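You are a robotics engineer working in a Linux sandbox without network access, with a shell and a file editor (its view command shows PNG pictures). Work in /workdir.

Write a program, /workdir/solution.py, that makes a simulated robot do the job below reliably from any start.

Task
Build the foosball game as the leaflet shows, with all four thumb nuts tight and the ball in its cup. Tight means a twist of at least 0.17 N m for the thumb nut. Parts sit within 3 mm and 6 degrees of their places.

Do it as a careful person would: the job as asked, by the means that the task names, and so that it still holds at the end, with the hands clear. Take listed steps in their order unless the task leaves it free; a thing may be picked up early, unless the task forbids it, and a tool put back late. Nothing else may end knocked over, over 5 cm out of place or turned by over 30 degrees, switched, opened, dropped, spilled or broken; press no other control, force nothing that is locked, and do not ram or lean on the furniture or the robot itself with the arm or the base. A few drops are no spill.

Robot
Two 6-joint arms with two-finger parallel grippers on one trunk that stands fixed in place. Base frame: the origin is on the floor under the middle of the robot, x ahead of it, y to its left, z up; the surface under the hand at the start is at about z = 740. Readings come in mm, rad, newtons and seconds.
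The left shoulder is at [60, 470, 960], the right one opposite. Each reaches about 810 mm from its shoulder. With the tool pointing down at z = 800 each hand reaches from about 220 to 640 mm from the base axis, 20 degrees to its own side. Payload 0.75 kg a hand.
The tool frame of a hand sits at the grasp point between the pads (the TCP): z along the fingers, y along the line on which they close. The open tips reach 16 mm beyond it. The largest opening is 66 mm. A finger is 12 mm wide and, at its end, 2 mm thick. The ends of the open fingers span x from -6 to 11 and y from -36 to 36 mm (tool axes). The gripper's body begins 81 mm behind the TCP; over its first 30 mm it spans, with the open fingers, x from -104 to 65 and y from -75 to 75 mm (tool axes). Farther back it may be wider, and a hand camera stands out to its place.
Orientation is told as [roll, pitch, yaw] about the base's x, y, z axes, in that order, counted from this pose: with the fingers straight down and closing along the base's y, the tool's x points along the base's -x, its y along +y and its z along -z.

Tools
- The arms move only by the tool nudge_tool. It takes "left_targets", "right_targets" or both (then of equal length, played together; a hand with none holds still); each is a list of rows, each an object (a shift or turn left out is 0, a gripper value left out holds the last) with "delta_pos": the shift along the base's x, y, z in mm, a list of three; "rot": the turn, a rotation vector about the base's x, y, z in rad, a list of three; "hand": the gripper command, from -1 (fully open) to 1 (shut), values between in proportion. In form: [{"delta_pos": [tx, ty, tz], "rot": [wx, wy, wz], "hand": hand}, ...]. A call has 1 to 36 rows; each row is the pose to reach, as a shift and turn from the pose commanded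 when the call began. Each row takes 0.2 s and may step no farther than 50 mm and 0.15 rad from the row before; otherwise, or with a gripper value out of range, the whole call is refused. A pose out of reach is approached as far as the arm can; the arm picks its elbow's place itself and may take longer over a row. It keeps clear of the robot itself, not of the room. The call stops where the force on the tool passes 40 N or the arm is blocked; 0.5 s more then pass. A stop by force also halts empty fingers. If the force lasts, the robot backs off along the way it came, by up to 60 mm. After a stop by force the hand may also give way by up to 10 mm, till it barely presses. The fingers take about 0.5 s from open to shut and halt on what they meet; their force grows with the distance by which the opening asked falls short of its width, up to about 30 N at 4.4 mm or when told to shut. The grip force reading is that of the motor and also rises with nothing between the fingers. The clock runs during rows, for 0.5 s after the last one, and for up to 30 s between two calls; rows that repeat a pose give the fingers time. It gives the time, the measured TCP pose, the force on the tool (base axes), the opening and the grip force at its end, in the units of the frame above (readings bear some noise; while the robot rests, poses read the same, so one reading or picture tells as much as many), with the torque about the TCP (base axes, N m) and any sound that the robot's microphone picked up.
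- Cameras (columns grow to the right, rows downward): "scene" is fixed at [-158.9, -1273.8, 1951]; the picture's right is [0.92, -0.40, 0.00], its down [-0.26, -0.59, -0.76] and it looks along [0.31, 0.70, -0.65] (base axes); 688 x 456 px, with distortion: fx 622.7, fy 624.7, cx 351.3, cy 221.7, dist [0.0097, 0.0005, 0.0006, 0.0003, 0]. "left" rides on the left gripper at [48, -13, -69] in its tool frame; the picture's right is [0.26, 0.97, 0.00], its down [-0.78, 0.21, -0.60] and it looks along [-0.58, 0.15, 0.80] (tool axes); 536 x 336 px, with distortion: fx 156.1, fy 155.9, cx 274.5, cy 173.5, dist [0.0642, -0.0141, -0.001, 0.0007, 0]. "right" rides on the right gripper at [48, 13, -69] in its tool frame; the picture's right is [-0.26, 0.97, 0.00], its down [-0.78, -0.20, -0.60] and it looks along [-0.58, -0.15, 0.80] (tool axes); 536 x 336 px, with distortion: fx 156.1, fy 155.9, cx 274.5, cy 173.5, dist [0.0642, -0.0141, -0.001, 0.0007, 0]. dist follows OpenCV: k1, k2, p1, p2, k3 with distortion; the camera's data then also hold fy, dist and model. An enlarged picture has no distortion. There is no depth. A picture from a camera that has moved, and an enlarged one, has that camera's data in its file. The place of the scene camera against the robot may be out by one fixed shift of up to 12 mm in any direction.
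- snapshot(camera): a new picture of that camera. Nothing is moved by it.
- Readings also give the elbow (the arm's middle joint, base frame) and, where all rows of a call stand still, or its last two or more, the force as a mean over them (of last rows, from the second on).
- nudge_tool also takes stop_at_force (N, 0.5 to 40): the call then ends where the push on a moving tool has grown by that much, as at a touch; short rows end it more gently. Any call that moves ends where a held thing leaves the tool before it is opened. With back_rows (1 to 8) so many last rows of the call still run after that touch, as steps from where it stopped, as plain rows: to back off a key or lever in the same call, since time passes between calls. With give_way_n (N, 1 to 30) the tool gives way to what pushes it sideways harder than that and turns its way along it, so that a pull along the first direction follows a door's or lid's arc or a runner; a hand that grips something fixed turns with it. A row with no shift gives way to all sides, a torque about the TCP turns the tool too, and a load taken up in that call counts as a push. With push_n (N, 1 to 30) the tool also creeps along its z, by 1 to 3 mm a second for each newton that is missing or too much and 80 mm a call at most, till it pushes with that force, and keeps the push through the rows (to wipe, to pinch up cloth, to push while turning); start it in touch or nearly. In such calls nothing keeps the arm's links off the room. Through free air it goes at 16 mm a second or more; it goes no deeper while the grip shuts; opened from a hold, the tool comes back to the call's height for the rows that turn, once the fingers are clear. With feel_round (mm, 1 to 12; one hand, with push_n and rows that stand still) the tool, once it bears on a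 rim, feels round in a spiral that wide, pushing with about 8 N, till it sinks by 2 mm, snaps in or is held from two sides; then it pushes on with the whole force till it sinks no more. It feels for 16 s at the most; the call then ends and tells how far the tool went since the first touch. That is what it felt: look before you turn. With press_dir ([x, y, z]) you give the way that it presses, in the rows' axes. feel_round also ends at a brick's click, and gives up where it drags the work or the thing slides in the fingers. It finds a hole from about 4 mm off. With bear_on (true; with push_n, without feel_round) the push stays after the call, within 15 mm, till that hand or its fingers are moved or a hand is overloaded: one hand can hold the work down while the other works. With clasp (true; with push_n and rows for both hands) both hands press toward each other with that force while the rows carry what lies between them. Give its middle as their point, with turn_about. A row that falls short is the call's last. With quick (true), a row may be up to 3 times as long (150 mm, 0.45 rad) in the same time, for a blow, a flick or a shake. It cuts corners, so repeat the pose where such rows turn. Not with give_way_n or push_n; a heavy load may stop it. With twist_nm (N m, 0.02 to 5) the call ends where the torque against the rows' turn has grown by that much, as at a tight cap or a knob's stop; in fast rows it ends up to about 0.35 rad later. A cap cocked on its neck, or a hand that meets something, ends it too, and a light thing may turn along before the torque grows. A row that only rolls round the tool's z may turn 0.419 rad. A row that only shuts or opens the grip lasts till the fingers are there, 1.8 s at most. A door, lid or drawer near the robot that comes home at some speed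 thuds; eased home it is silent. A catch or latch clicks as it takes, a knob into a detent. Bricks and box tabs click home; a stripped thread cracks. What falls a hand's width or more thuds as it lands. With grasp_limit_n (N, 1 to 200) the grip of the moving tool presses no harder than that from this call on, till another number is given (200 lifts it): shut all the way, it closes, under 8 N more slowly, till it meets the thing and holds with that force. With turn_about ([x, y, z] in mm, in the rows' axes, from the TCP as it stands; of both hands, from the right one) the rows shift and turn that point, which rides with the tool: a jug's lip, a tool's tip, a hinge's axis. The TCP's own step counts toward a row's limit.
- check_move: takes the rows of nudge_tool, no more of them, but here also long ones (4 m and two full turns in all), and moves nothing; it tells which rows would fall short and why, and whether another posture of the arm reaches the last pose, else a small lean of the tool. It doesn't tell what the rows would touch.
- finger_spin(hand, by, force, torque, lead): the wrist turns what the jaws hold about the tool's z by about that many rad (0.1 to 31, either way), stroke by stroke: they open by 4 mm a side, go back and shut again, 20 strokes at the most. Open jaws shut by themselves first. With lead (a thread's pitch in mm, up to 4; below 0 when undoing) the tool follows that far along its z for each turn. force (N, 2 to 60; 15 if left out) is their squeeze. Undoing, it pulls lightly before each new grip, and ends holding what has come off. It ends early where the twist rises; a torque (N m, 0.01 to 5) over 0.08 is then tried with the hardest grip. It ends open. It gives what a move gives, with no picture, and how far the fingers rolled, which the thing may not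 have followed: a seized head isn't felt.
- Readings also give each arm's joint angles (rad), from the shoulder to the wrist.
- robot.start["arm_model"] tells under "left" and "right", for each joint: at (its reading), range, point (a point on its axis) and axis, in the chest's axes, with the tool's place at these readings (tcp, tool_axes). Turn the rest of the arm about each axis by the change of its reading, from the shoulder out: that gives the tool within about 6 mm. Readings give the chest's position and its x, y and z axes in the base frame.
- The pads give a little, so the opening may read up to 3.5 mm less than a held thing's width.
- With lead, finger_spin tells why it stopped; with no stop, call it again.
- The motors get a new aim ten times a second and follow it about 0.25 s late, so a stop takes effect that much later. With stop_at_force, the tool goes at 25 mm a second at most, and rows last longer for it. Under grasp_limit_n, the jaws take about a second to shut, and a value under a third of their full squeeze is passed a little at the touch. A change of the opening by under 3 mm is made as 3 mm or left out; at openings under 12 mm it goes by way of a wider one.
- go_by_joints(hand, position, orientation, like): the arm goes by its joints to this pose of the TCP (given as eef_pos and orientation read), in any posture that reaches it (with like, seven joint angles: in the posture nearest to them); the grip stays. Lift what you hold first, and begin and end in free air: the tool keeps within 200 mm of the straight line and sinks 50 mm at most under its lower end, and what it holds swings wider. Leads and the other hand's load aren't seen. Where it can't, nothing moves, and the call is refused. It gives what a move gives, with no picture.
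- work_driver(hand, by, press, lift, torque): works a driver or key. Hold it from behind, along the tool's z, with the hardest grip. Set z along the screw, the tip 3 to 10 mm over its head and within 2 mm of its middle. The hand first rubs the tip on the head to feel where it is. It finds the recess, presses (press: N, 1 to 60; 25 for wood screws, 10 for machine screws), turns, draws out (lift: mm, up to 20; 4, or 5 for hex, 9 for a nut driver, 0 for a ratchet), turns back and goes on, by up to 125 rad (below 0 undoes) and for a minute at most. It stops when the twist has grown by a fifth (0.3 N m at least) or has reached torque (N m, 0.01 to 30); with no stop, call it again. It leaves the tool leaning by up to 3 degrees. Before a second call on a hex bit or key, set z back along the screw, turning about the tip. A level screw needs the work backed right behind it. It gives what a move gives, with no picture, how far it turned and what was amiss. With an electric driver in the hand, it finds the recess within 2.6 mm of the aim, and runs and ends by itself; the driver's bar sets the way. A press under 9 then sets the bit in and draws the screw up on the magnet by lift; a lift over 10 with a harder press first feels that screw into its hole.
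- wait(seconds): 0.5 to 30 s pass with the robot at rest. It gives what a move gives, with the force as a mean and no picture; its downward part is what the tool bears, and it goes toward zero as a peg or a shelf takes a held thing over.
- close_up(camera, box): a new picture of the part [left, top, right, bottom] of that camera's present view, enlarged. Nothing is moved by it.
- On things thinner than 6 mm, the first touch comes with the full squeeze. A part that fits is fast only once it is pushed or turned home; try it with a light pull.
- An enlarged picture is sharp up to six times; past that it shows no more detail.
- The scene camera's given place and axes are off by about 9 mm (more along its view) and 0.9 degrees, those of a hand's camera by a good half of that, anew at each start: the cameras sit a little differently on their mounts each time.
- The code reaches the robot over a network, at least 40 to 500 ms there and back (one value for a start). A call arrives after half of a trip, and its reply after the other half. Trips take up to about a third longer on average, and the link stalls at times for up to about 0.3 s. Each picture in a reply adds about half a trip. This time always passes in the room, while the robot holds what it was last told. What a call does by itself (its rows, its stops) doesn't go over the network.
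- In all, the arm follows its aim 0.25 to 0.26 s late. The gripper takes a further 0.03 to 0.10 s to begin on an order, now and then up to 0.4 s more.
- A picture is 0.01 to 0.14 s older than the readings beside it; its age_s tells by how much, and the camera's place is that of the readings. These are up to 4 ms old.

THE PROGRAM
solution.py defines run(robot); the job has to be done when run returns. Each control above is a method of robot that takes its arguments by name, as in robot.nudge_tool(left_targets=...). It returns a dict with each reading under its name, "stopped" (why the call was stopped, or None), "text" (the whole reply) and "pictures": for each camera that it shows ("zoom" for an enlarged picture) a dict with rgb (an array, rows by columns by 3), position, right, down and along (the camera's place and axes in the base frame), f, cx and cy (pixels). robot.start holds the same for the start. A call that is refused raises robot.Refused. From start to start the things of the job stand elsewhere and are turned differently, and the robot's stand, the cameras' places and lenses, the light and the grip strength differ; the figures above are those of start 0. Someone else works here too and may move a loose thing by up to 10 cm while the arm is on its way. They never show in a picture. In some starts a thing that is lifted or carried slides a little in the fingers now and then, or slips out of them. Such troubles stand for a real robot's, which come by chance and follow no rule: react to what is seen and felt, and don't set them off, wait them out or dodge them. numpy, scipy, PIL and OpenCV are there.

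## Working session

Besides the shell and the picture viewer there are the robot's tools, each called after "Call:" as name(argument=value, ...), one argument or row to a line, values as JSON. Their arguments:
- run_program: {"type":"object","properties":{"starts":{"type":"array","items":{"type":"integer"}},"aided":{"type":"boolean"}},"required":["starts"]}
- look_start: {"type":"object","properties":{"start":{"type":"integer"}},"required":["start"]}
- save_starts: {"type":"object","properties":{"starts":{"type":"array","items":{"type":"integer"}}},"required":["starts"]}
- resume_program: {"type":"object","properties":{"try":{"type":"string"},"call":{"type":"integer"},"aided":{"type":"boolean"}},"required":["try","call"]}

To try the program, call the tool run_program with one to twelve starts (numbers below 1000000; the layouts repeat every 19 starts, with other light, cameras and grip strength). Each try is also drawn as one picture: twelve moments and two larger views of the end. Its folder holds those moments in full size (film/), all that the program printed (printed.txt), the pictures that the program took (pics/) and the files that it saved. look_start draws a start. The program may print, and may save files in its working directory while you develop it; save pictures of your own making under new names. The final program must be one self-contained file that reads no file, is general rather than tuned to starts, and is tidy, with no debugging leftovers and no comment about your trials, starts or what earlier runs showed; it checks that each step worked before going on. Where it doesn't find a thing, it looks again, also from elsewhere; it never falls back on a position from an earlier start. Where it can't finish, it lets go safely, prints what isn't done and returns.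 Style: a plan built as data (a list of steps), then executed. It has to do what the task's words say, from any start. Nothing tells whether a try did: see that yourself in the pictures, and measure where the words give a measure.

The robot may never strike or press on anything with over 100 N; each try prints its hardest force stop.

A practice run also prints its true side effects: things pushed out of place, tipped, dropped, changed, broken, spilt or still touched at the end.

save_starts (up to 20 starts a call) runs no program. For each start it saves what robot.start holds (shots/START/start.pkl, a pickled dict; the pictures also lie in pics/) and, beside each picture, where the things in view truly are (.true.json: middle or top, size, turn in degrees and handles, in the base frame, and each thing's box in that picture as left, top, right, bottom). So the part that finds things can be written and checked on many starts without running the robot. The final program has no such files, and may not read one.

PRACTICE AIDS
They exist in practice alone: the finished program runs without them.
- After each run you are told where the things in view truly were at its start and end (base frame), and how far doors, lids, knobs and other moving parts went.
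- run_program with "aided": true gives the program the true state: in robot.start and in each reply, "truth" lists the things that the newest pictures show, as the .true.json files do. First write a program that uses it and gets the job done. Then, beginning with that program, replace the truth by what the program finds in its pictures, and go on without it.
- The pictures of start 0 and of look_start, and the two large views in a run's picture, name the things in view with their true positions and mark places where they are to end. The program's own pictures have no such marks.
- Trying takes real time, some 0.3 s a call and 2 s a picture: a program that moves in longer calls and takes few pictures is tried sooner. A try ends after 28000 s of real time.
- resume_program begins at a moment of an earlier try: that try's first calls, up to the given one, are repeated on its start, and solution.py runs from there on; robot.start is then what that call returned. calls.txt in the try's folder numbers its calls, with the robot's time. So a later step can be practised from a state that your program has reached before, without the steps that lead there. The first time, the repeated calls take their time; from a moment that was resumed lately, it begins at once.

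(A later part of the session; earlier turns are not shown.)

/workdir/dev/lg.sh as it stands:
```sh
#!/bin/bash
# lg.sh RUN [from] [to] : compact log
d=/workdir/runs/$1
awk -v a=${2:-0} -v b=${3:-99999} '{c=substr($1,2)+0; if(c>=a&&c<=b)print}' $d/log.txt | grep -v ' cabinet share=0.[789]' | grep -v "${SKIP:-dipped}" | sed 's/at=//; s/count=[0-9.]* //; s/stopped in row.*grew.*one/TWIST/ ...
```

Call:
run_program(
  starts=[64,65,66,67,68,69,70,71,72,73,74,75],
)

```text
start 64: the program ran to its end; ended at 2349 s after 1538 calls; force stops 0; side effects: none; picture: runs/057_start64/film.png
truly, at the start (base frame, mm): foosball cabinet middle [420.0, -17.0, 791.0], turned -90.0 degrees; red keeper rod middle [370.0, 399.0, 787.0], turned -93.0 degrees; blue forward rod middle [413.0, 343.0, 787.0], turned 87.0 degrees; red forward rod middle [364.0, 294.0, 787.0], turned -93.0 degrees; blue keeper rod middle [407.0, 238.0, 787.0], turned 87.0 degrees; side rail middle [400.0, -243.0, 762.0], turned 0.0 degrees; goal middle [378.0, -340.0, 773.0], turned -90.0 degrees; red score bar middle [442.0, -373.0, 760.0], turned 0.0 degrees; side rail middle [422.0, -275.0, 762.0], turned 0.0 degrees; goal middle [378.0, -406.0, 773.0], turned -90.0 degrees; blue score bar middle [488.0, -373.0, 760.0], turned 0.0 degrees; yellow ball middle [535.0, -370.0, 758.0], turned -90.0 degrees; thumb nut middle [272.0, -342.0, 756.0], turned -90.0 degrees; thumb nut middle [273.0, -454.0, 748.0], turned 11.0 degrees; thumb nut middle [533.0, -438.0, 756.0], turned 117.0 degrees; thumb nut middle [312.0, -362.0, 756.0], turned 71.0 degrees
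truly, at the end (base frame, mm): foosball cabinet middle [392.0, -20.0, 791.0], turned -55.0 degrees; red keeper rod middle [326.0, 59.0, 803.0], turned -55.0 degrees; blue forward rod middle [403.0, 27.0, 803.0], turned 125.0 degrees; red forward rod middle [406.0, -56.0, 803.0], turned -55.0 degrees; blue keeper rod middle [483.0, -87.0, 803.0], turned 125.0 degrees; side rail middle [468.0, 32.0, 828.0], turned 125.0 degrees; goal middle [490.0, -137.0, 789.0], turned -55.0 degrees; red score bar middle [323.0, 103.0, 834.0], turned 125.0 degrees; side rail middle [338.0, -58.0, 828.0], turned 125.0 degrees; goal middle [317.0, 112.0, 789.0], turned 125.0 degrees; blue score bar middle [485.0, -127.0, 834.0], turned -55.0 degrees; yellow ball middle [323.0, -70.0, 807.0], turned 156.0 degrees; thumb nut middle [298.0, -1.0, 842.0], turned 123.0 degrees; thumb nut middle [428.0, 90.0, 842.0], turned -17.0 degrees; thumb nut middle [508.0, -24.0, 842.0], turned -35.0 degrees; thumb nut middle [379.0, -115.0, 842.0], turned 145.0 degrees
left: []
done 15
calls 1538 t 2349 cpu 255

start 65: the program ran to its end; ended at 1981 s after 1251 calls; force stops 0; side effects: none; picture: runs/057_start65/film.png
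truly, at the start (base frame, mm): foosball cabinet middle [446.0, -68.0, 791.0], turned -95.0 degrees; red keeper rod middle [375.0, 348.0, 787.0], turned -92.0 degrees; blue forward rod middle [420.0, 293.0, 787.0], turned 88.0 degrees; red forward rod middle [372.0, 243.0, 787.0], turned -92.0 degrees; blue keeper rod middle [417.0, 188.0, 787.0], turned 88.0 degrees; side rail middle [400.0, -293.0, 762.0], turned 0.0 degrees; goal middle [378.0, -390.0, 773.0], turned -90.0 degrees; red score bar middle [442.0, -423.0, 760.0], turned 0.0 degrees; side rail middle [400.0, -337.0, 762.0], turned 0.0 degrees; goal middle [391.0, -482.0, 773.0], turned 134.0 degrees; blue score bar middle [489.0, -478.0, 760.0], turned -173.0 degrees; yellow ball middle [535.0, -420.0, 758.0], turned -90.0 degrees; thumb nut middle [260.0, -408.0, 756.0], turned -68.0 degrees; thumb nut middle [264.0, -503.0, 748.0], turned -154.0 degrees; thumb nut middle [313.0, -500.0, 750.0], turned -74.0 degrees; thumb nut middle [317.0, -418.0, 756.0], turned -33.0 degrees
truly, at the end (base frame, mm): foosball cabinet middle [363.0, -84.0, 791.0], turned -70.0 degrees; red keeper rod middle [319.0, 10.0, 803.0], turned -70.0 degrees; blue forward rod middle [385.0, -40.0, 803.0], turned 111.0 degrees; red forward rod middle [367.0, -122.0, 803.0], turned -70.0 degrees; blue keeper rod middle [435.0, -170.0, 803.0], turned 110.0 degrees; side rail middle [450.0, -50.0, 828.0], turned 110.0 degrees; goal middle [323.0, 64.0, 789.0], turned 111.0 degrees; red score bar middle [326.0, 53.0, 834.0], turned -70.0 degrees; side rail middle [301.0, -106.0, 828.0], turned 110.0 degrees; goal middle [429.0, -221.0, 789.0], turned -69.0 degrees; blue score bar middle [424.0, -211.0, 834.0], turned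 -70.0 degrees; yellow ball middle [284.0, -113.0, 807.0], turned -5.0 degrees; thumb nut middle [425.0, 14.0, 842.0], turned -126.0 degrees; thumb nut middle [326.0, -172.0, 842.0], turned 177.0 degrees; thumb nut middle [277.0, -41.0, 842.0], turned 103.0 degrees; thumb nut middle [474.0, -117.0, 842.0], turned 8.0 degrees
left: []
done 15
calls 1251 t 1981 cpu 241

start 66: the program ran to its end; ended at 3591 s after 2111 calls; force stops 0; side effects: none; picture: runs/057_start66/film.png
truly, at the start (base frame, mm): foosball cabinet middle [601.0, -65.0, 791.0], turned 174.0 degrees; red keeper rod middle [532.0, 398.0, 787.0], turned -87.0 degrees; blue forward rod middle [581.0, 347.0, 787.0], turned 93.0 degrees; red forward rod middle [537.0, 293.0, 787.0], turned -87.0 degrees; blue keeper rod middle [586.0, 242.0, 787.0], turned 93.0 degrees; side rail middle [490.0, -242.0, 761.0], turned -4.0 degrees; goal middle [528.0, -340.0, 773.0], turned -90.0 degrees; red score bar middle [592.0, -373.0, 760.0], turned 0.0 degrees; side rail middle [550.0, -287.0, 762.0], turned 0.0 degrees; goal middle [525.0, -396.0, 773.0], turned -176.0 degrees; blue score bar middle [667.0, -390.0, 760.0], turned -89.0 degrees; yellow ball middle [687.0, -451.0, 749.0], turned 151.0 degrees; thumb nut middle [425.0, -367.0, 756.0], turned -168.0 degrees; thumb nut middle [453.0, -458.0, 751.0], turned -175.0 degrees; thumb nut middle [504.0, -454.0, 748.0], turned -113.0 degrees; thumb nut middle [467.0, -398.0, 756.0], turned -90.0 degrees
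truly, at the end (base frame, mm): foosball cabinet middle [479.0, -44.0, 791.0], turned -54.0 degrees; red keeper rod middle [407.0, 35.0, 803.0], turned -54.0 degrees; blue forward rod middle [489.0, 5.0, 803.0], turned 127.0 degrees; red forward rod middle [493.0, -79.0, 803.0], turned -53.0 degrees; blue keeper rod middle [572.0, -109.0, 803.0], turned 126.0 degrees; side rail middle [427.0, -82.0, 828.0], turned -54.0 degrees; goal middle [580.0, -159.0, 789.0], turned 127.0 degrees; red score bar middle [406.0, 78.0, 834.0], turned 127.0 degrees; side rail middle [553.0, 11.0, 828.0], turned 126.0 degrees; goal middle [399.0, 86.0, 789.0], turned 126.0 degrees; blue score bar middle [574.0, -150.0, 834.0], turned -54.0 degrees; yellow ball middle [412.0, -93.0, 807.0], turned 130.0 degrees; thumb nut middle [468.0, -139.0, 842.0], turned 139.0 degrees; thumb nut middle [512.0, 67.0, 842.0], turned 39.0 degrees; thumb nut middle [385.0, -27.0, 842.0], turned 58.0 degrees; thumb nut middle [595.0, -45.0, 842.0], turned -130.0 degrees
goal at the red end: the goal would not go in
blue keeper rod: the blue keeper rod is not in its seat
rail on the plain side: the rail is not in its seat
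red keeper rod: the cabinet is not where it was
red keeper rod: the cabinet is not where it was
left: []
done 15
calls 2111 t 3591 cpu 771

start 67: the program ran to its end; ended at 2667 s after 1608 calls; force stops 0; side effects: none; picture: runs/057_start67/film.png
truly, at the start (base frame, mm): foosball cabinet middle [534.0, -66.0, 791.0], turned -88.0 degrees; red keeper rod middle [476.0, 334.0, 787.0], turned -94.0 degrees; blue forward rod middle [518.0, 278.0, 787.0], turned 86.0 degrees; red forward rod middle [468.0, 229.0, 787.0], turned -94.0 degrees; blue keeper rod middle [511.0, 173.0, 787.0], turned 86.0 degrees; side rail middle [500.0, -293.0, 762.0], turned 0.0 degrees; goal middle [469.0, -397.0, 773.0], turned 164.0 degrees; red score bar middle [478.0, -502.0, 752.0], turned 89.0 degrees; side rail middle [500.0, -337.0, 762.0], turned 0.0 degrees; goal middle [478.0, -456.0, 773.0], turned -90.0 degrees; blue score bar middle [562.0, -408.0, 760.0], turned -96.0 degrees; yellow ball middle [554.0, -457.0, 757.0], turned 31.0 degrees; thumb nut middle [373.0, -486.0, 756.0], turned 178.0 degrees; thumb nut middle [384.0, -383.0, 756.0], turned 100.0 degrees; thumb nut middle [630.0, -507.0, 751.0], turned -10.0 degrees; thumb nut middle [417.0, -448.0, 756.0], turned -90.0 degrees
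truly, at the end (base frame, mm): foosball cabinet middle [376.0, -64.0, 791.0], turned -90.0 degrees; red keeper rod middle [368.0, 39.0, 803.0], turned -90.0 degrees; blue forward rod middle [413.0, -28.0, 803.0], turned 90.0 degrees; red forward rod middle [367.0, -102.0, 803.0], turned -90.0 degrees; blue keeper rod middle [413.0, -167.0, 803.0], turned 90.0 degrees; side rail middle [469.0, -64.0, 828.0], turned 90.0 degrees; goal middle [389.0, -216.0, 789.0], turned -90.0 degrees; red score bar middle [390.0, 76.0, 834.0], turned 90.0 degrees; side rail middle [310.0, -64.0, 828.0], turned 90.0 degrees; goal middle [390.0, 87.0, 789.0], turned 90.0 degrees; blue score bar middle [389.0, -205.0, 834.0], turned -90.0 degrees; yellow ball middle [292.0, -64.0, 807.0], turned -161.0 degrees; thumb nut middle [469.0, -134.0, 842.0], turned -165.0 degrees; thumb nut middle [311.0, 6.0, 842.0], turned 119.0 degrees; thumb nut middle [469.0, 6.0, 842.0], turned -152.0 degrees; thumb nut middle [311.0, -134.0, 842.0], turned 44.0 degrees
red score bar: no hand can take hold of the cabinet
red score bar: no hand can take hold of the cabinet
red score bar: no hand can take hold of the cabinet
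left: []
done 15
calls 1608 t 2667 cpu 566

start 68: the program ran to its end; ended at 2709 s after 1684 calls; force stops 0; side effects: none; picture: runs/057_start68/film.png
truly, at the start (base frame, mm): foosball cabinet middle [451.0, 25.0, 791.0], turned -177.0 degrees; red keeper rod middle [367.0, 474.0, 787.0], turned -82.0 degrees; blue forward rod middle [419.0, 428.0, 787.0], turned 98.0 degrees; red forward rod middle [380.0, 370.0, 787.0], turned -82.0 degrees; blue keeper rod middle [433.0, 324.0, 787.0], turned 98.0 degrees; side rail middle [367.0, -127.0, 762.0], turned 6.0 degrees; goal middle [379.0, -230.0, 773.0], turned -88.0 degrees; red score bar middle [444.0, -261.0, 760.0], turned 2.0 degrees; side rail middle [398.0, -176.0, 762.0], turned 2.0 degrees; goal middle [381.0, -296.0, 773.0], turned -88.0 degrees; blue score bar middle [494.0, -252.0, 760.0], turned -178.0 degrees; yellow ball middle [316.0, -222.0, 757.0], turned -134.0 degrees; thumb nut middle [273.0, -236.0, 756.0], turned -88.0 degrees; thumb nut middle [275.0, -292.0, 756.0], turned -88.0 degrees; thumb nut middle [322.0, -277.0, 756.0], turned 159.0 degrees; thumb nut middle [368.0, -350.0, 748.0], turned 17.0 degrees
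truly, at the end (base frame, mm): foosball cabinet middle [367.0, 21.0, 791.0], turned 176.0 degrees; red keeper rod middle [470.0, 26.0, 803.0], turned 176.0 degrees; blue forward rod middle [397.0, -18.0, 803.0], turned -4.0 degrees; red forward rod middle [331.0, 33.0, 803.0], turned 176.0 degrees; blue keeper rod middle [262.0, -10.0, 803.0], turned -4.0 degrees; side rail middle [371.0, 85.0, 828.0], turned -4.0 degrees; goal middle [215.0, 17.0, 789.0], turned 177.0 degrees; red score bar middle [507.0, -1.0, 834.0], turned -3.0 degrees; side rail middle [361.0, -71.0, 828.0], turned 177.0 degrees; goal middle [518.0, -2.0, 789.0], turned -3.0 degrees; blue score bar middle [226.0, 16.0, 834.0], turned 176.0 degrees; thumb nut middle [291.0, -67.0, 842.0], turned 74.0 degrees; thumb nut middle [431.0, -76.0, 842.0], turned 65.0 degrees; thumb nut middle [441.0, 82.0, 842.0], turned 134.0 degrees; thumb nut middle [301.0, 90.0, 842.0], turned -52.0 degrees; rod board middle [400.0, 400.0, 769.0], turned -82.0 degrees
red forward rod: the left arm was stopped: row 4 (left hand): the held thing left the tool
rail on the cup's side: the left arm was stopped: out of reach
ball in its cup: no hand can bring a ball to its seat
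left: []
done 15
calls 1684 t 2708 cpu 358

start 69: the program ran to its end; ended at 2532 s after 1665 calls; force stops 0; side effects: none; picture: runs/057_start69/film.png
truly, at the start (base frame, mm): foosball cabinet middle [572.0, 112.0, 791.0], turned -10.0 degrees; red keeper rod middle [528.0, 564.0, 787.0], turned -90.0 degrees; blue forward rod middle [575.0, 511.0, 787.0], turned 90.0 degrees; red forward rod middle [529.0, 459.0, 787.0], turned -90.0 degrees; blue keeper rod middle [576.0, 406.0, 787.0], turned 90.0 degrees; side rail middle [558.0, -83.0, 762.0], turned 1.0 degrees; goal middle [537.0, -181.0, 773.0], turned -89.0 degrees; red score bar middle [601.0, -213.0, 760.0], turned 1.0 degrees; side rail middle [558.0, -127.0, 762.0], turned 1.0 degrees; goal middle [538.0, -247.0, 773.0], turned -89.0 degrees; blue score bar middle [647.0, -212.0, 760.0], turned 1.0 degrees; yellow ball middle [694.0, -209.0, 758.0], turned -89.0 degrees; thumb nut middle [612.0, -304.0, 748.0], turned -1.0 degrees; thumb nut middle [413.0, -304.0, 748.0], turned -124.0 degrees; thumb nut middle [415.0, -213.0, 756.0], turned -150.0 degrees; thumb nut middle [525.0, -299.0, 748.0], turned 95.0 degrees
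truly, at the end (base frame, mm): foosball cabinet middle [453.0, 202.0, 791.0], turned 97.0 degrees; red keeper rod middle [474.0, 100.0, 803.0], turned 97.0 degrees; blue forward rod middle [422.0, 160.0, 803.0], turned -83.0 degrees; red forward rod middle [457.0, 236.0, 803.0], turned 98.0 degrees; blue keeper rod middle [403.0, 303.0, 803.0], turned -82.0 degrees; side rail middle [362.0, 190.0, 828.0], turned 97.0 degrees; goal middle [459.0, 49.0, 789.0], turned -83.0 degrees; red score bar middle [457.0, 60.0, 834.0], turned -83.0 degrees; side rail middle [518.0, 210.0, 828.0], turned 98.0 degrees; goal middle [421.0, 350.0, 789.0], turned 97.0 degrees; blue score bar middle [422.0, 340.0, 834.0], turned 97.0 degrees; yellow ball middle [537.0, 214.0, 807.0], turned 73.0 degrees; thumb nut middle [352.0, 260.0, 842.0], turned 138.0 degrees; thumb nut middle [509.0, 280.0, 842.0], turned 49.0 degrees; thumb nut middle [370.0, 121.0, 842.0], turned 25.0 degrees; thumb nut middle [527.0, 141.0, 842.0], turned 157.0 degrees
red keeper rod: the left arm was stopped: row 5 (left hand): the held thing left the tool
rail on the cup's side: no hand can bring a rail to its seat
left: []
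done 15
calls 1665 t 2532 cpu 337

start 70: the program ran to its end; ended at 2189 s after 1351 calls; force stops 0; side effects: none; picture: runs/057_start70/film.png
truly, at the start (base frame, mm): foosball cabinet middle [466.0, -43.0, 791.0], turned -172.0 degrees; red keeper rod middle [403.0, 372.0, 787.0], turned -77.0 degrees; blue forward rod middle [460.0, 331.0, 787.0], turned 103.0 degrees; red forward rod middle [427.0, 269.0, 787.0], turned -77.0 degrees; blue keeper rod middle [484.0, 228.0, 787.0], turned 103.0 degrees; side rail middle [481.0, -279.0, 762.0], turned -3.0 degrees; goal middle [454.0, -375.0, 773.0], turned -93.0 degrees; red score bar middle [516.0, -411.0, 760.0], turned -3.0 degrees; side rail middle [479.0, -323.0, 762.0], turned -3.0 degrees; goal middle [460.0, -434.0, 773.0], turned 2.0 degrees; blue score bar middle [562.0, -414.0, 760.0], turned -3.0 degrees; yellow ball middle [408.0, -499.0, 749.0], turned 95.0 degrees; thumb nut middle [348.0, -372.0, 756.0], turned -93.0 degrees; thumb nut middle [342.0, -469.0, 756.0], turned -58.0 degrees; thumb nut middle [393.0, -374.0, 756.0], turned -93.0 degrees; thumb nut middle [406.0, -441.0, 756.0], turned 77.0 degrees
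truly, at the end (base frame, mm): foosball cabinet middle [383.0, -116.0, 791.0], turned -177.0 degrees; red keeper rod middle [489.0, -101.0, 803.0], turned -177.0 degrees; blue forward rod middle [421.0, -152.0, 803.0], turned 3.0 degrees; red forward rod middle [345.0, -108.0, 803.0], turned -177.0 degrees; blue keeper rod middle [282.0, -157.0, 803.0], turned 3.0 degrees; side rail middle [388.0, -207.0, 828.0], turned 3.0 degrees; goal middle [232.0, -136.0, 789.0], turned 4.0 degrees; red score bar middle [525.0, -122.0, 834.0], turned -177.0 degrees; side rail middle [380.0, -50.0, 828.0], turned 3.0 degrees; goal middle [535.0, -122.0, 789.0], turned 3.0 degrees; blue score bar middle [242.0, -136.0, 834.0], turned -177.0 degrees; yellow ball middle [378.0, -29.0, 807.0], turned -104.0 degrees; thumb nut middle [309.0, -54.0, 842.0], turned 40.0 degrees; thumb nut middle [449.0, -47.0, 842.0], turned 20.0 degrees; thumb nut middle [457.0, -205.0, 842.0], turned -27.0 degrees; thumb nut middle [317.0, -212.0, 842.0], turned -106.0 degrees
goal at the red end: the goal is not as it was
left: []
done 15
calls 1351 t 2188 cpu 494

start 71: the program ran to its end; ended at 2355 s after 1628 calls; force stops 0; side effects: none; picture: runs/057_start71/film.png
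truly, at the start (base frame, mm): foosball cabinet middle [507.0, -42.0, 791.0], turned 2.0 degrees; red keeper rod middle [467.0, 424.0, 787.0], turned -109.0 degrees; blue forward rod middle [493.0, 359.0, 787.0], turned 71.0 degrees; red forward rod middle [433.0, 325.0, 787.0], turned -109.0 degrees; blue keeper rod middle [459.0, 260.0, 787.0], turned 71.0 degrees; side rail middle [450.0, -193.0, 762.0], turned 0.0 degrees; goal middle [428.0, -290.0, 773.0], turned -90.0 degrees; red score bar middle [492.0, -323.0, 760.0], turned 0.0 degrees; side rail middle [450.0, -237.0, 762.0], turned 0.0 degrees; goal middle [428.0, -356.0, 773.0], turned -90.0 degrees; blue score bar middle [538.0, -323.0, 760.0], turned 0.0 degrees; yellow ball middle [569.0, -404.0, 749.0], turned 161.0 degrees; thumb nut middle [314.0, -310.0, 756.0], turned -152.0 degrees; thumb nut middle [314.0, -414.0, 751.0], turned -5.0 degrees; thumb nut middle [367.0, -292.0, 756.0], turned -90.0 degrees; thumb nut middle [367.0, -348.0, 756.0], turned -90.0 degrees
truly, at the end (base frame, mm): foosball cabinet middle [335.0, 34.0, 791.0], turned -95.0 degrees; red keeper rod middle [334.0, 141.0, 803.0], turned -95.0 degrees; blue forward rod middle [376.0, 67.0, 803.0], turned 85.0 degrees; red forward rod middle [322.0, 1.0, 803.0], turned -95.0 degrees; blue keeper rod middle [363.0, -76.0, 803.0], turned 85.0 degrees; side rail middle [427.0, 27.0, 828.0], turned 85.0 degrees; goal middle [336.0, -119.0, 789.0], turned -95.0 degrees; red score bar middle [361.0, 172.0, 834.0], turned 85.0 degrees; side rail middle [270.0, 39.0, 828.0], turned -95.0 degrees; goal middle [362.0, 183.0, 789.0], turned 85.0 degrees; blue score bar middle [337.0, -109.0, 834.0], turned 85.0 degrees; yellow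 ball middle [251.0, 40.0, 807.0], turned 60.0 degrees; thumb nut middle [276.0, 109.0, 842.0], turned 23.0 degrees; thumb nut middle [433.0, 96.0, 842.0], turned -170.0 degrees; thumb nut middle [422.0, -44.0, 842.0], turned 163.0 degrees; thumb nut middle [264.0, -31.0, 842.0], turned -82.0 degrees
red keeper rod: the red keeper rod is not in its seat
left: []
done 15
calls 1628 t 2355 cpu 588

start 72: the program ran to its end; ended at 3849 s after 2516 calls; force stops 0; side effects: none; picture: runs/057_start72/film.png
truly, at the start (base frame, mm): foosball cabinet middle [480.0, 50.0, 791.0], turned 0.0 degrees; red keeper rod middle [450.0, 500.0, 787.0], turned -98.0 degrees; blue forward rod middle [489.0, 441.0, 787.0], turned 82.0 degrees; red forward rod middle [436.0, 396.0, 787.0], turned -98.0 degrees; blue keeper rod middle [474.0, 337.0, 787.0], turned 82.0 degrees; side rail middle [450.0, -143.0, 762.0], turned 0.0 degrees; goal middle [428.0, -240.0, 773.0], turned -90.0 degrees; red score bar middle [483.0, -336.0, 760.0], turned -177.0 degrees; side rail middle [450.0, -187.0, 762.0], turned 0.0 degrees; goal middle [428.0, -306.0, 773.0], turned -90.0 degrees; blue score bar middle [580.0, -367.0, 748.0], turned 87.0 degrees; yellow ball middle [585.0, -270.0, 758.0], turned -90.0 degrees; thumb nut middle [368.0, -352.0, 748.0], turned -158.0 degrees; thumb nut middle [548.0, -265.0, 756.0], turned 175.0 degrees; thumb nut middle [494.0, -250.0, 756.0], turned 101.0 degrees; thumb nut middle [309.0, -352.0, 748.0], turned 94.0 degrees
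truly, at the end (base frame, mm): foosball cabinet middle [373.0, 112.0, 791.0], turned 91.0 degrees; red keeper rod middle [374.0, 8.0, 803.0], turned 91.0 degrees; blue forward rod middle [334.0, 74.0, 803.0], turned -89.0 degrees; red forward rod middle [374.0, 144.0, 803.0], turned 91.0 degrees; blue keeper rod middle [325.0, 217.0, 803.0], turned -89.0 degrees; side rail middle [281.0, 111.0, 828.0], turned 91.0 degrees; goal middle [362.0, -41.0, 789.0], turned -89.0 degrees; red score bar middle [362.0, -30.0, 834.0], turned -89.0 degrees; side rail middle [438.0, 112.0, 828.0], turned 91.0 degrees; goal middle [358.0, 263.0, 789.0], turned 91.0 degrees; blue score bar middle [250.0, -125.0, 748.0], turned 0.0 degrees; yellow ball middle [594.0, -267.0, 758.0], turned -89.0 degrees; thumb nut middle [438.0, 183.0, 842.0], turned 61.0 degrees; thumb nut middle [280.0, 180.0, 842.0], turned -136.0 degrees; thumb nut middle [440.0, 43.0, 842.0], turned 160.0 degrees; thumb nut middle [282.0, 40.0, 842.0], turned 121.0 degrees
goal at the blue end: the goal can't be seated as it is held
goal at the blue end: the right hand is held up
goal at the blue end: the goal would not go in
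goal at the blue end: the right hand is held up
rail on the plain side: no hand can bring a rail to its seat
rail on the plain side: no hand can bring a rail to its seat
rail on the plain side: no hand can bring a rail to its seat
nut at the blue end, plain side: the thumb nut would not go in
blue score bar: the blue score bar does not get nearer to its seat
blue score bar: the blue score bar does not get nearer to its seat
blue score bar: the fingers did not get the blue score bar
blue score bar: the blue score bar does not get nearer to its seat
stopped
done 13
calls 2516 t 3849 cpu 544

start 73: the program ran to its end; ended at 2610 s after 1842 calls; force stops 0; side effects: none; picture: runs/057_start73/film.png
truly, at the start (base frame, mm): foosball cabinet middle [565.0, 140.0, 791.0], turned -90.0 degrees; red keeper rod middle [559.0, 558.0, 787.0], turned -96.0 degrees; blue forward rod middle [599.0, 500.0, 787.0], turned 84.0 degrees; red forward rod middle [547.0, 453.0, 787.0], turned -96.0 degrees; blue keeper rod middle [587.0, 395.0, 787.0], turned 84.0 degrees; side rail middle [577.0, -92.0, 762.0], turned -5.0 degrees; goal middle [546.0, -187.0, 773.0], turned -95.0 degrees; red score bar middle [607.0, -225.0, 760.0], turned -5.0 degrees; side rail middle [573.0, -136.0, 762.0], turned -5.0 degrees; goal middle [522.0, -296.0, 771.0], turned -176.0 degrees; blue score bar middle [686.0, -275.0, 760.0], turned -47.0 degrees; yellow ball middle [535.0, -226.0, 757.0], turned 95.0 degrees; thumb nut middle [466.0, -173.0, 756.0], turned -46.0 degrees; thumb nut middle [435.0, -235.0, 756.0], turned -95.0 degrees; thumb nut middle [408.0, -292.0, 748.0], turned 54.0 degrees; thumb nut middle [480.0, -239.0, 756.0], turned -95.0 degrees
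truly, at the end (base frame, mm): foosball cabinet middle [432.0, 139.0, 791.0], turned -92.0 degrees; red keeper rod middle [428.0, 243.0, 803.0], turned -92.0 degrees; blue forward rod middle [470.0, 172.0, 803.0], turned 88.0 degrees; red forward rod middle [421.0, 107.0, 803.0], turned -92.0 degrees; blue keeper rod middle [464.0, 35.0, 803.0], turned 88.0 degrees; side rail middle [366.0, 141.0, 828.0], turned 88.0 degrees; goal middle [451.0, 291.0, 789.0], turned 87.0 degrees; red score bar middle [452.0, 279.0, 834.0], turned 88.0 degrees; side rail middle [524.0, 134.0, 828.0], turned -93.0 degrees; goal middle [438.0, -12.0, 789.0], turned -92.0 degrees; blue score bar middle [440.0, -3.0, 834.0], turned -92.0 degrees; yellow ball middle [345.0, 142.0, 807.0], turned 46.0 degrees; thumb nut middle [521.0, 65.0, 842.0], turned -35.0 degrees; thumb nut middle [527.0, 205.0, 842.0], turned 54.0 degrees; thumb nut middle [369.0, 212.0, 842.0], turned -107.0 degrees; thumb nut middle [363.0, 72.0, 842.0], turned 101.0 degrees
goal at the red end: the goal would not go in
blue keeper rod: the blue keeper rod does not sit in the fingers as it should
blue keeper rod: the left arm was stopped: row 1 (left hand): the held thing left the tool
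left: []
done 15
calls 1842 t 2610 cpu 324

start 74: the program ran to its end; ended at 3042 s after 1916 calls; force stops 2, the hardest at 40 N; side effects: none; picture: runs/057_start74/film.png
truly, at the start (base frame, mm): foosball cabinet middle [530.0, 100.0, 791.0], turned 3.0 degrees; red keeper rod middle [512.0, 481.0, 787.0], turned -79.0 degrees; blue forward rod middle [568.0, 438.0, 787.0], turned 101.0 degrees; red forward rod middle [533.0, 378.0, 787.0], turned -79.0 degrees; blue keeper rod middle [588.0, 335.0, 787.0], turned 101.0 degrees; side rail middle [502.0, -135.0, 760.0], turned 4.0 degrees; goal middle [516.0, -240.0, 773.0], turned -93.0 degrees; red score bar middle [577.0, -277.0, 760.0], turned -3.0 degrees; side rail middle [541.0, -189.0, 762.0], turned -3.0 degrees; goal middle [512.0, -306.0, 773.0], turned -93.0 degrees; blue score bar middle [623.0, -280.0, 760.0], turned -3.0 degrees; yellow ball middle [670.0, -280.0, 758.0], turned -93.0 degrees; thumb nut middle [410.0, -236.0, 756.0], turned -93.0 degrees; thumb nut middle [406.0, -292.0, 756.0], turned -93.0 degrees; thumb nut middle [422.0, -344.0, 750.0], turned -105.0 degrees; thumb nut middle [451.0, -294.0, 756.0], turned -93.0 degrees
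truly, at the end (base frame, mm): foosball cabinet middle [500.0, 151.0, 791.0], turned -148.0 degrees; red keeper rod middle [582.0, 214.0, 803.0], turned -148.0 degrees; blue forward rod middle [547.0, 138.0, 803.0], turned 32.0 degrees; red forward rod middle [463.0, 140.0, 803.0], turned -148.0 degrees; blue keeper rod middle [429.0, 63.0, 803.0], turned 32.0 degrees; side rail middle [466.0, 207.0, 828.0], turned 31.0 degrees; goal middle [379.0, 58.0, 789.0], turned -148.0 degrees; red score bar middle [627.0, 214.0, 834.0], turned 32.0 degrees; side rail middle [550.0, 73.0, 828.0], turned 32.0 degrees; goal middle [636.0, 220.0, 789.0], turned 32.0 degrees; blue score bar middle [388.0, 64.0, 834.0], turned 32.0 degrees; yellow ball middle [455.0, 225.0, 807.0], turned -169.0 degrees; thumb nut middle [490.0, 35.0, 842.0], turned -167.0 degrees; thumb nut middle [406.0, 169.0, 842.0], turned 149.0 degrees; thumb nut middle [609.0, 110.0, 842.0], turned 164.0 degrees; thumb nut middle [525.0, 243.0, 842.0], turned 146.0 degrees
red score bar: no hand can bring a red score bar to its seat
red score bar: the left arm was stopped: row 4 (left hand): the force on the tool passed its limit at 40 N (th
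red score bar: the left arm was stopped: row 4 (left hand): the force on the tool passed its limit at 40 N (th
left: []
done 15
calls 1916 t 3042 cpu 380

start 75: the program ran to its end; ended at 2179 s after 1410 calls; force stops 0; side effects: none; picture: runs/057_start75/film.png
truly, at the start (base frame, mm): foosball cabinet middle [515.0, -34.0, 791.0], turned -21.0 degrees; red keeper rod middle [452.0, 368.0, 787.0], turned -78.0 degrees; blue forward rod middle [507.0, 326.0, 787.0], turned 102.0 degrees; red forward rod middle [473.0, 265.0, 787.0], turned -78.0 degrees; blue keeper rod middle [529.0, 223.0, 787.0], turned 102.0 degrees; side rail middle [494.0, -237.0, 762.0], turned 4.0 degrees; goal middle [478.0, -335.0, 773.0], turned -86.0 degrees; red score bar middle [544.0, -364.0, 760.0], turned 4.0 degrees; side rail middle [496.0, -281.0, 762.0], turned 4.0 degrees; goal middle [482.0, -401.0, 773.0], turned -86.0 degrees; blue score bar middle [590.0, -361.0, 760.0], turned 4.0 degrees; yellow ball middle [645.0, -386.0, 757.0], turned 160.0 degrees; thumb nut middle [370.0, -463.0, 751.0], turned 10.0 degrees; thumb nut middle [376.0, -400.0, 756.0], turned -86.0 degrees; thumb nut middle [360.0, -364.0, 756.0], turned 2.0 degrees; thumb nut middle [421.0, -397.0, 756.0], turned -86.0 degrees
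truly, at the end (base frame, mm): foosball cabinet middle [399.0, -56.0, 791.0], turned -75.0 degrees; red keeper rod middle [364.0, 41.0, 803.0], turned -75.0 degrees; blue forward rod middle [424.0, -15.0, 803.0], turned 105.0 degrees; red forward rod middle [400.0, -94.0, 803.0], turned -75.0 degrees; blue keeper rod middle [461.0, -150.0, 803.0], turned 105.0 degrees; side rail middle [336.0, -72.0, 828.0], turned 105.0 degrees; goal middle [373.0, 94.0, 789.0], turned 105.0 degrees; red score bar middle [376.0, 84.0, 834.0], turned -75.0 degrees; side rail middle [488.0, -32.0, 828.0], turned 105.0 degrees; goal middle [451.0, -200.0, 789.0], turned -75.0 degrees; blue score bar middle [448.0, -188.0, 834.0], turned 105.0 degrees; yellow ball middle [317.0, -79.0, 807.0], turned -103.0 degrees; thumb nut middle [471.0, 35.0, 842.0], turned 118.0 degrees; thumb nut middle [318.0, -5.0, 842.0], turned 41.0 degrees; thumb nut middle [354.0, -141.0, 842.0], turned 140.0 degrees; thumb nut middle [507.0, -100.0, 842.0], turned 31.0 degrees
blue keeper rod: the left arm was stopped: row 4 (left hand): the held thing left the tool
red score bar: the red score bar does not sit in the fingers as it should
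left: []
done 15
calls 1410 t 2179 cpu 508
```

```bash
cd /workdir; grep -n "trouble" runs/057_start72/log.txt | cut -c1-90; L=$(grep -n "CHECKPOINT done=13" runs/057_start72/log.txt | cut -d' ' -f1 | cut -d: -f2 | tr -d c); SKIP='reviewed\|cabinet\|close in\|dip\|series\|pull\|pin \|kept' W=165 dev/lg.sh 057_start72 $L 2600 | head -120
```

```text
196:c224 t390 trouble text=the goal can't be seated as it is held
267:c301 t507 trouble text=the right hand is held up
491:c479 t764 trouble text=the goal would not go in
584:c579 t948 trouble text=the right hand is held up
893:c987 t1574 trouble text=no hand can bring a rail to its seat
912:c999 t1598 trouble text=no hand can bring a rail to its seat
932:c1010 t1618 trouble text=no hand can bring a rail to its seat
1629:c1740 t2675 trouble text=the thumb nut would not go in
1947:c2208 t3332 trouble text=the blue score bar does not get nearer to its seat
2003:c2326 t3529 trouble text=the blue score bar does not get nearer to its seat
2034:c2376 t3614 trouble text=the fingers did not get the blue score bar
2104:c2516 t3849 trouble text=the blue score bar does not get nearer to its seat
c2096 t3157 #640 red score bar s=0.73 weakest=0.69 (361.1,-29.4,822.5|-179 t2)
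c2096 t3157 seated miss=[[-0.4, -0.0, 0.5], [-0.4, 0.4, 0.5]]
c2096 t3157 CHECKPOINT done=13 cpu=442
c2103 t3176 #643 refound blue score bar q=0.74 (578.2,-354.9,748.2|-1 t85)
c2103 t3176 leg arm=right cost=16.05 last=False start=(627.8,-360.2,760.2|179 t5) end=(276.0,-175.6,765.7|91 t50)
c2108 t3187 #644 blue score bar s=0.64 weakest=0.60 (579.0,-355.5,751.5|-1 t86)
c2108 t3187 leg arm=right cost=15.73 last=False start=(627.5,-362.3,758.1|178 t8) end=(273.5,-174.4,763.6|98 t51)
c2113 t3194 #645 blue score bar s=0.68 weakest=0.61 (578.6,-355.8,751.9|-1 t83)
c2118 t3202 shut opening=10.50 miss=[ 0.23 -0.22 -0.12 2.16 0.25 1.09]
c2121 t3203 #646 blue score bar s=0.77 weakest=0.75 (579.5,-355.0,781.1|-0 t80)
c2124 t3209 #647 blue score bar s=0.71 weakest=0.70 (266.1,-125.7,772.5|-86 t38)
c2134 t3224 #649 refound blue score bar q=0.74 (265.4,-125.3,750.3|-91 t86)
c2134 t3224 leg arm=right cost=18.11 last=False start=(254.5,-127.7,761.7|89 t5) end=(272.9,-184.7,769.9|91 t56)
c2139 t3235 #650 blue score bar s=0.64 weakest=0.59 (264.5,-125.7,748.7|-91 t86)
c2144 t3242 shut opening=23.30 miss=[ 0.24 -0.01 -0.52 -0.84 0.28 0.26]
c2147 t3244 #651 blue score bar s=0.69 weakest=0.65 (262.9,-125.9,777.4|-92 t88)
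c2150 t3247 #652 blue score bar s=0.76 weakest=0.73 (267.5,-182.8,775.6|-90 t37)
c2160 t3263 #654 refound blue score bar q=0.74 (263.5,-181.0,749.8|-90 t86)
c2160 t3263 leg arm=right cost=17.89 last=False start=(252.5,-183.8,761.1|90 t5) end=(272.9,-177.7,769.9|91 t56)
c2165 t3274 #655 blue score bar s=0.68 weakest=0.66 (262.8,-181.9,749.1|-90 t87)
c2170 t3281 shut opening=23.50 miss=[ 0.23 0.23 -0.26 0.53 0.74 -0.46]
c2173 t3282 #656 blue score bar s=0.68 weakest=0.65 (262.3,-182.5,777.2|-90 t88)
c2176 t3286 #657 blue score bar s=0.77 weakest=0.75 (268.6,-174.6,777.2|-89 t38)
c2186 t3302 #659 refound blue score bar q=0.75 (262.1,-174.1,750.6|-89 t86)
c2186 t3302 leg arm=right cost=16.52 last=False start=(250.8,-171.5,758.5|-89 t5) end=(297.9,-179.3,774.7|-89 t56)
c2191 t3312 #660 blue score bar s=0.64 weakest=0.64 (262.4,-173.8,750.5|-89 t87)
c2196 t3319 shut opening=23.70 miss=[ 0.02 -0.21 -0.29 1.6 -0.02 0.57]
c2199 t3320 #661 blue score bar s=0.68 weakest=0.64 (263.5,-174.7,774.3|-89 t86)
c2202 t3324 #662 blue score bar s=0.72 weakest=0.70 (299.2,-180.1,785.0|-91 t36)
c2208 t3332 trouble text=the blue score bar does not get nearer to its seat
c2219 t3351 #666 refound blue score bar q=0.70 (280.1,-179.6,760.1|-90 t88)
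c2219 t3351 leg arm=left cost=13.70 last=False start=(274.1,-133.3,771.0|90 t15) end=(458.6,496.9,767.4|135 t52)
c2225 t3374 #667 blue score bar s=0.69 weakest=0.65 (279.8,-180.5,750.0|-89 t89)
c2225 t3374 leg arm=right cost=16.37 last=False start=(267.6,-183.4,761.3|91 t1) end=(272.9,-142.7,769.9|91 t56)
c2231 t3391 #668 blue score bar s=0.67 weakest=0.59 (280.2,-181.1,750.2|-89 t89)
c2236 t3397 shut opening=23.10 miss=[ 0.19 -0.03 -0.4 0.73 -0.49 0.49]
c2239 t3399 #669 blue score bar s=0.83 weakest=0.82 (278.5,-182.0,778.1|-89 t86)
c2242 t3403 #670 blue score bar s=0.76 weakest=0.75 (269.4,-139.7,776.5|-87 t37)
c2252 t3418 #672 refound blue score bar q=0.75 (261.5,-140.1,750.0|-87 t86)
c2252 t3418 leg arm=right cost=17.43 last=False start=(250.6,-143.1,761.4|93 t5) end=(272.9,-156.7,769.9|91 t56)
c2257 t3430 #673 blue score bar s=0.65 weakest=0.62 (260.7,-140.7,749.1|-88 t86)
c2262 t3436 shut opening=23.30 miss=[ 0.11 0.24 -0.13 -0.42 0.58 -0.81]
c2265 t3438 #674 blue score bar s=0.71 weakest=0.69 (258.1,-141.1,777.1|-88 t87)
c2268 t3442 #675 blue score bar s=0.75 weakest=0.73 (268.8,-153.8,774.7|-89 t37)
c2278 t3457 #677 refound blue score bar q=0.73 (260.2,-153.3,749.6|-89 t86)
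c2278 t3457 leg arm=right cost=17.65 last=False start=(249.2,-156.1,761.0|91 t5) end=(272.9,-163.7,769.9|91 t56)
c2283 t3468 #678 blue score bar s=0.65 weakest=0.61 (259.6,-154.0,749.1|-89 t86)
c2288 t3474 shut opening=23.50 miss=[ 0.11 0.06 -0.1 0.37 -0.93 -0.65]
c2291 t3476 #679 blue score bar s=0.72 weakest=0.68 (259.4,-154.0,777.3|-90 t88)
c2294 t3480 #680 blue score bar s=0.76 weakest=0.73 (268.6,-161.9,775.9|-90 t37)
c2304 t3495 #682 refound blue score bar q=0.74 (262.7,-160.1,750.8|-89 t86)
c2304 t3495 leg arm=right cost=17.85 last=False start=(258.7,-209.7,759.1|91 t6) end=(273.3,-175.7,763.4|91 t50)
c2309 t3508 #683 blue score bar s=0.66 weakest=0.63 (261.8,-160.7,748.6|-89 t85)
c2314 t3516 shut opening=10.30 miss=[ 0.41 -0.19 -0.3 1.18 -0.17 1.66]
c2317 t3517 #684 blue score bar s=0.60 weakest=0.58 (261.9,-160.2,778.2|-89 t83)
c2317 t3517 #685 blue score bar s=0.59 weakest=0.55 (261.8,-160.1,777.8|-89 t84)
c2320 t3521 #686 blue score bar s=0.70 weakest=0.65 (269.7,-127.7,776.3|-89 t39)
c2326 t3529 trouble text=the blue score bar does not get nearer to its seat
c2338 t3551 #690 refound blue score bar q=0.76 (261.7,-125.4,751.3|-89 t88)
c2338 t3551 leg arm=right cost=18.56 last=False start=(250.6,-123.1,759.6|-89 t7) end=(268.4,-179.3,768.5|-89 t50)
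c2343 t3562 #691 blue score bar s=0.65 weakest=0.56 (262.9,-125.3,750.6|-89 t88)
c2348 t3570 shut opening=23.70 miss=[ 0.17 -0.19 -0.38 1.28 0.47 0.09]
c2351 t3571 #692 blue score bar s=0.70 weakest=0.67 (263.7,-125.8,776.4|-89 t90)
c2354 t3575 #693 blue score bar s=0.63 weakest=0.60 (270.1,-181.6,776.5|-90 t43)
c2364 t3591 #695 refound blue score bar q=0.72 (264.2,-180.6,748.2|-90 t88)
c2364 t3591 leg arm=right cost=16.55 last=False start=(259.5,-230.2,760.6|90 t2) end=(276.0,-224.6,765.7|91 t50)
c2370 t3607 #696 blue score bar s=0.70 weakest=0.68 (263.3,-181.6,748.9|-89 t85)
c2374 t3612 text said=right hand out of reach, approached as far as the arm can: row 2 (row 2: the arm would meet the robot's body; short by 5.0 mm and 0.0 rad)
c2376 t3614 shut opening=0.000 miss=[ 0.31 -0.18 -0.3 -2.42 0.75 13.16]
c2376 t3614 trouble text=the fingers did not get the blue score bar
c2384 t3633 #698 tile 
c2387 t3636 #699 tile 
c2390 t3638 #700 tile 
c2392 t3641 #701 tile 
c2395 t3650 #702 tile 
c2398 t3652 #703 tile 
c2401 t3655 #704 tile 
c2403 t3661 #705 tile 
c2403 t3661 found rack q=0.79 pose=(460.6,420.3,734.5|-8 t1)
c2403 t3661 found tray q=0.92 pose=(455.4,-230.1,739.7|1 t0)
c2403 t3661 found ball q=0.81 pose=(596.1,-266.5,748.8|-7 t0)
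c2403 t3661 found blue score bar q=0.75 pose=(274.4,-181.3,751.1|-86 t82)
c2403 t3661 found rack q=0.79 pose=(460.6,420.3,734.5|-8 t1)
c2403 t3661 found tray q=0.92 pose=(455.4,-230.1,739.7|1 t0)
c2410 t3687 #708 refound blue score bar q=0.77 (275.6,-179.2,750.8|-86 t82)
c2410 t3687 leg arm=right cost=17.35 last=False start=(273.8,-229.2,757.2|94 t1) end=(273.3,-168.7,763.4|91 t50)
c2416 t3704 #709 blue score bar s=0.67 weakest=0.63 (274.8,-180.1,751.6|-86 t87)
c2421 t3711 shut opening=10.30 miss=[ 0.08 0.09 -0.39 -0.16 0.99 -0.61]
c2424 t3713 #710 blue score bar s=0.74 weakest=0.72 (275.2,-181.0,778.5|-88 t82)
c2427 t3716 #711 blue score bar s=0.72 weakest=0.72 (264.1,-119.2,772.6|-83 t41)
c2437 t3731 #713 refound blue score bar q=0.75 (262.6,-116.6,750.3|-88 t86)
c2437 t3731 leg arm=right cost=16.55 last=False start=(259.4,-166.2,758.6|92 t5) end=(273.3,-175.7,763.4|91 t50)
c2442 t3742 #714 blue score bar s=0.63 weakest=0.62 (261.6,-117.4,749.2|-88 t85)
c2447 t3749 shut opening=10.10 miss=[ 0.21 0.05 -0.07 1.14 0.41 1.8 ]
c2450 t3751 #715 blue score bar s=0.58 weakest=0.53 (261.4,-117.9,775.4|-88 t84)
c2450 t3751 #716 blue score bar s=0.58 weakest=0.52 (261.4,-117.8,775.5|-88 t84)
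c2453 t3755 #717 blue score bar s=0.68 weakest=0.63 (270.6,-127.5,774.4|-89 t40)
c2463 t3769 #719 refound blue score bar q=0.75 (262.1,-124.7,750.2|-89 t86)
c2463 t3769 leg arm=right cost=17.29 last=False start=(258.0,-175.6,757.7|90 t10) end=(272.9,-169.9,763.1|84 t51)
c2468 t3781 #720 blue score bar s=0.64 weakest=0.61 (261.2,-125.7,749.5|-89 t85)
c2473 t3788 shut opening=10.30 miss=[ 0.34 -0.03 -0.03 2.22 -1.26 2.2 ]
c2476 t3789 #721 blue score bar s=0.67 weakest=0.62 (263.0,-125.0,780.0|-90 t86)
c2479 t3793 #722 blue score bar s=0.71 weakest=0.71 (268.0,-118.8,773.2|-86 t40)
c2489 t3808 #724 refound blue score bar q=0.74 (259.6,-119.4,747.7|-88 t77)
c2489 t3808 leg arm=right cost=16.00 last=False start=(250.6,-126.0,760.7|88 t23) end=(270.1,-181.1,769.8|77 t52)
c2494 t3819 #725 blue score bar s=0.63 weakest=0.61 (259.6,-120.1,748.7|-88 t86)
c2494 t3819 leg arm=right cost=19.03 last=False start=(257.0,-166.3,760.0|-89 t10) end=(276.1,-172.1,765.9|-96 t51)
c2499 t3830 #726 blue score bar s=0.61 weakest=0.55 (260.3,-120.0,750.1|-88 t88)
c2504 t3837 shut opening=10.50 miss=[-0.13 0.16 0.13 -1.1 -1.96 -1.32]
c2507 t3838 #727 blue score bar s=0.79 weakest=0.75 (258.3,-120.6,775.3|-88 t82)
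c2510 t3842 #728 blue score bar s=0.89 weakest=0.86 (270.6,-126.6,777.3|-90 t40)
c2516 t3849 trouble text=the blue score bar does not get nearer to its seat
```

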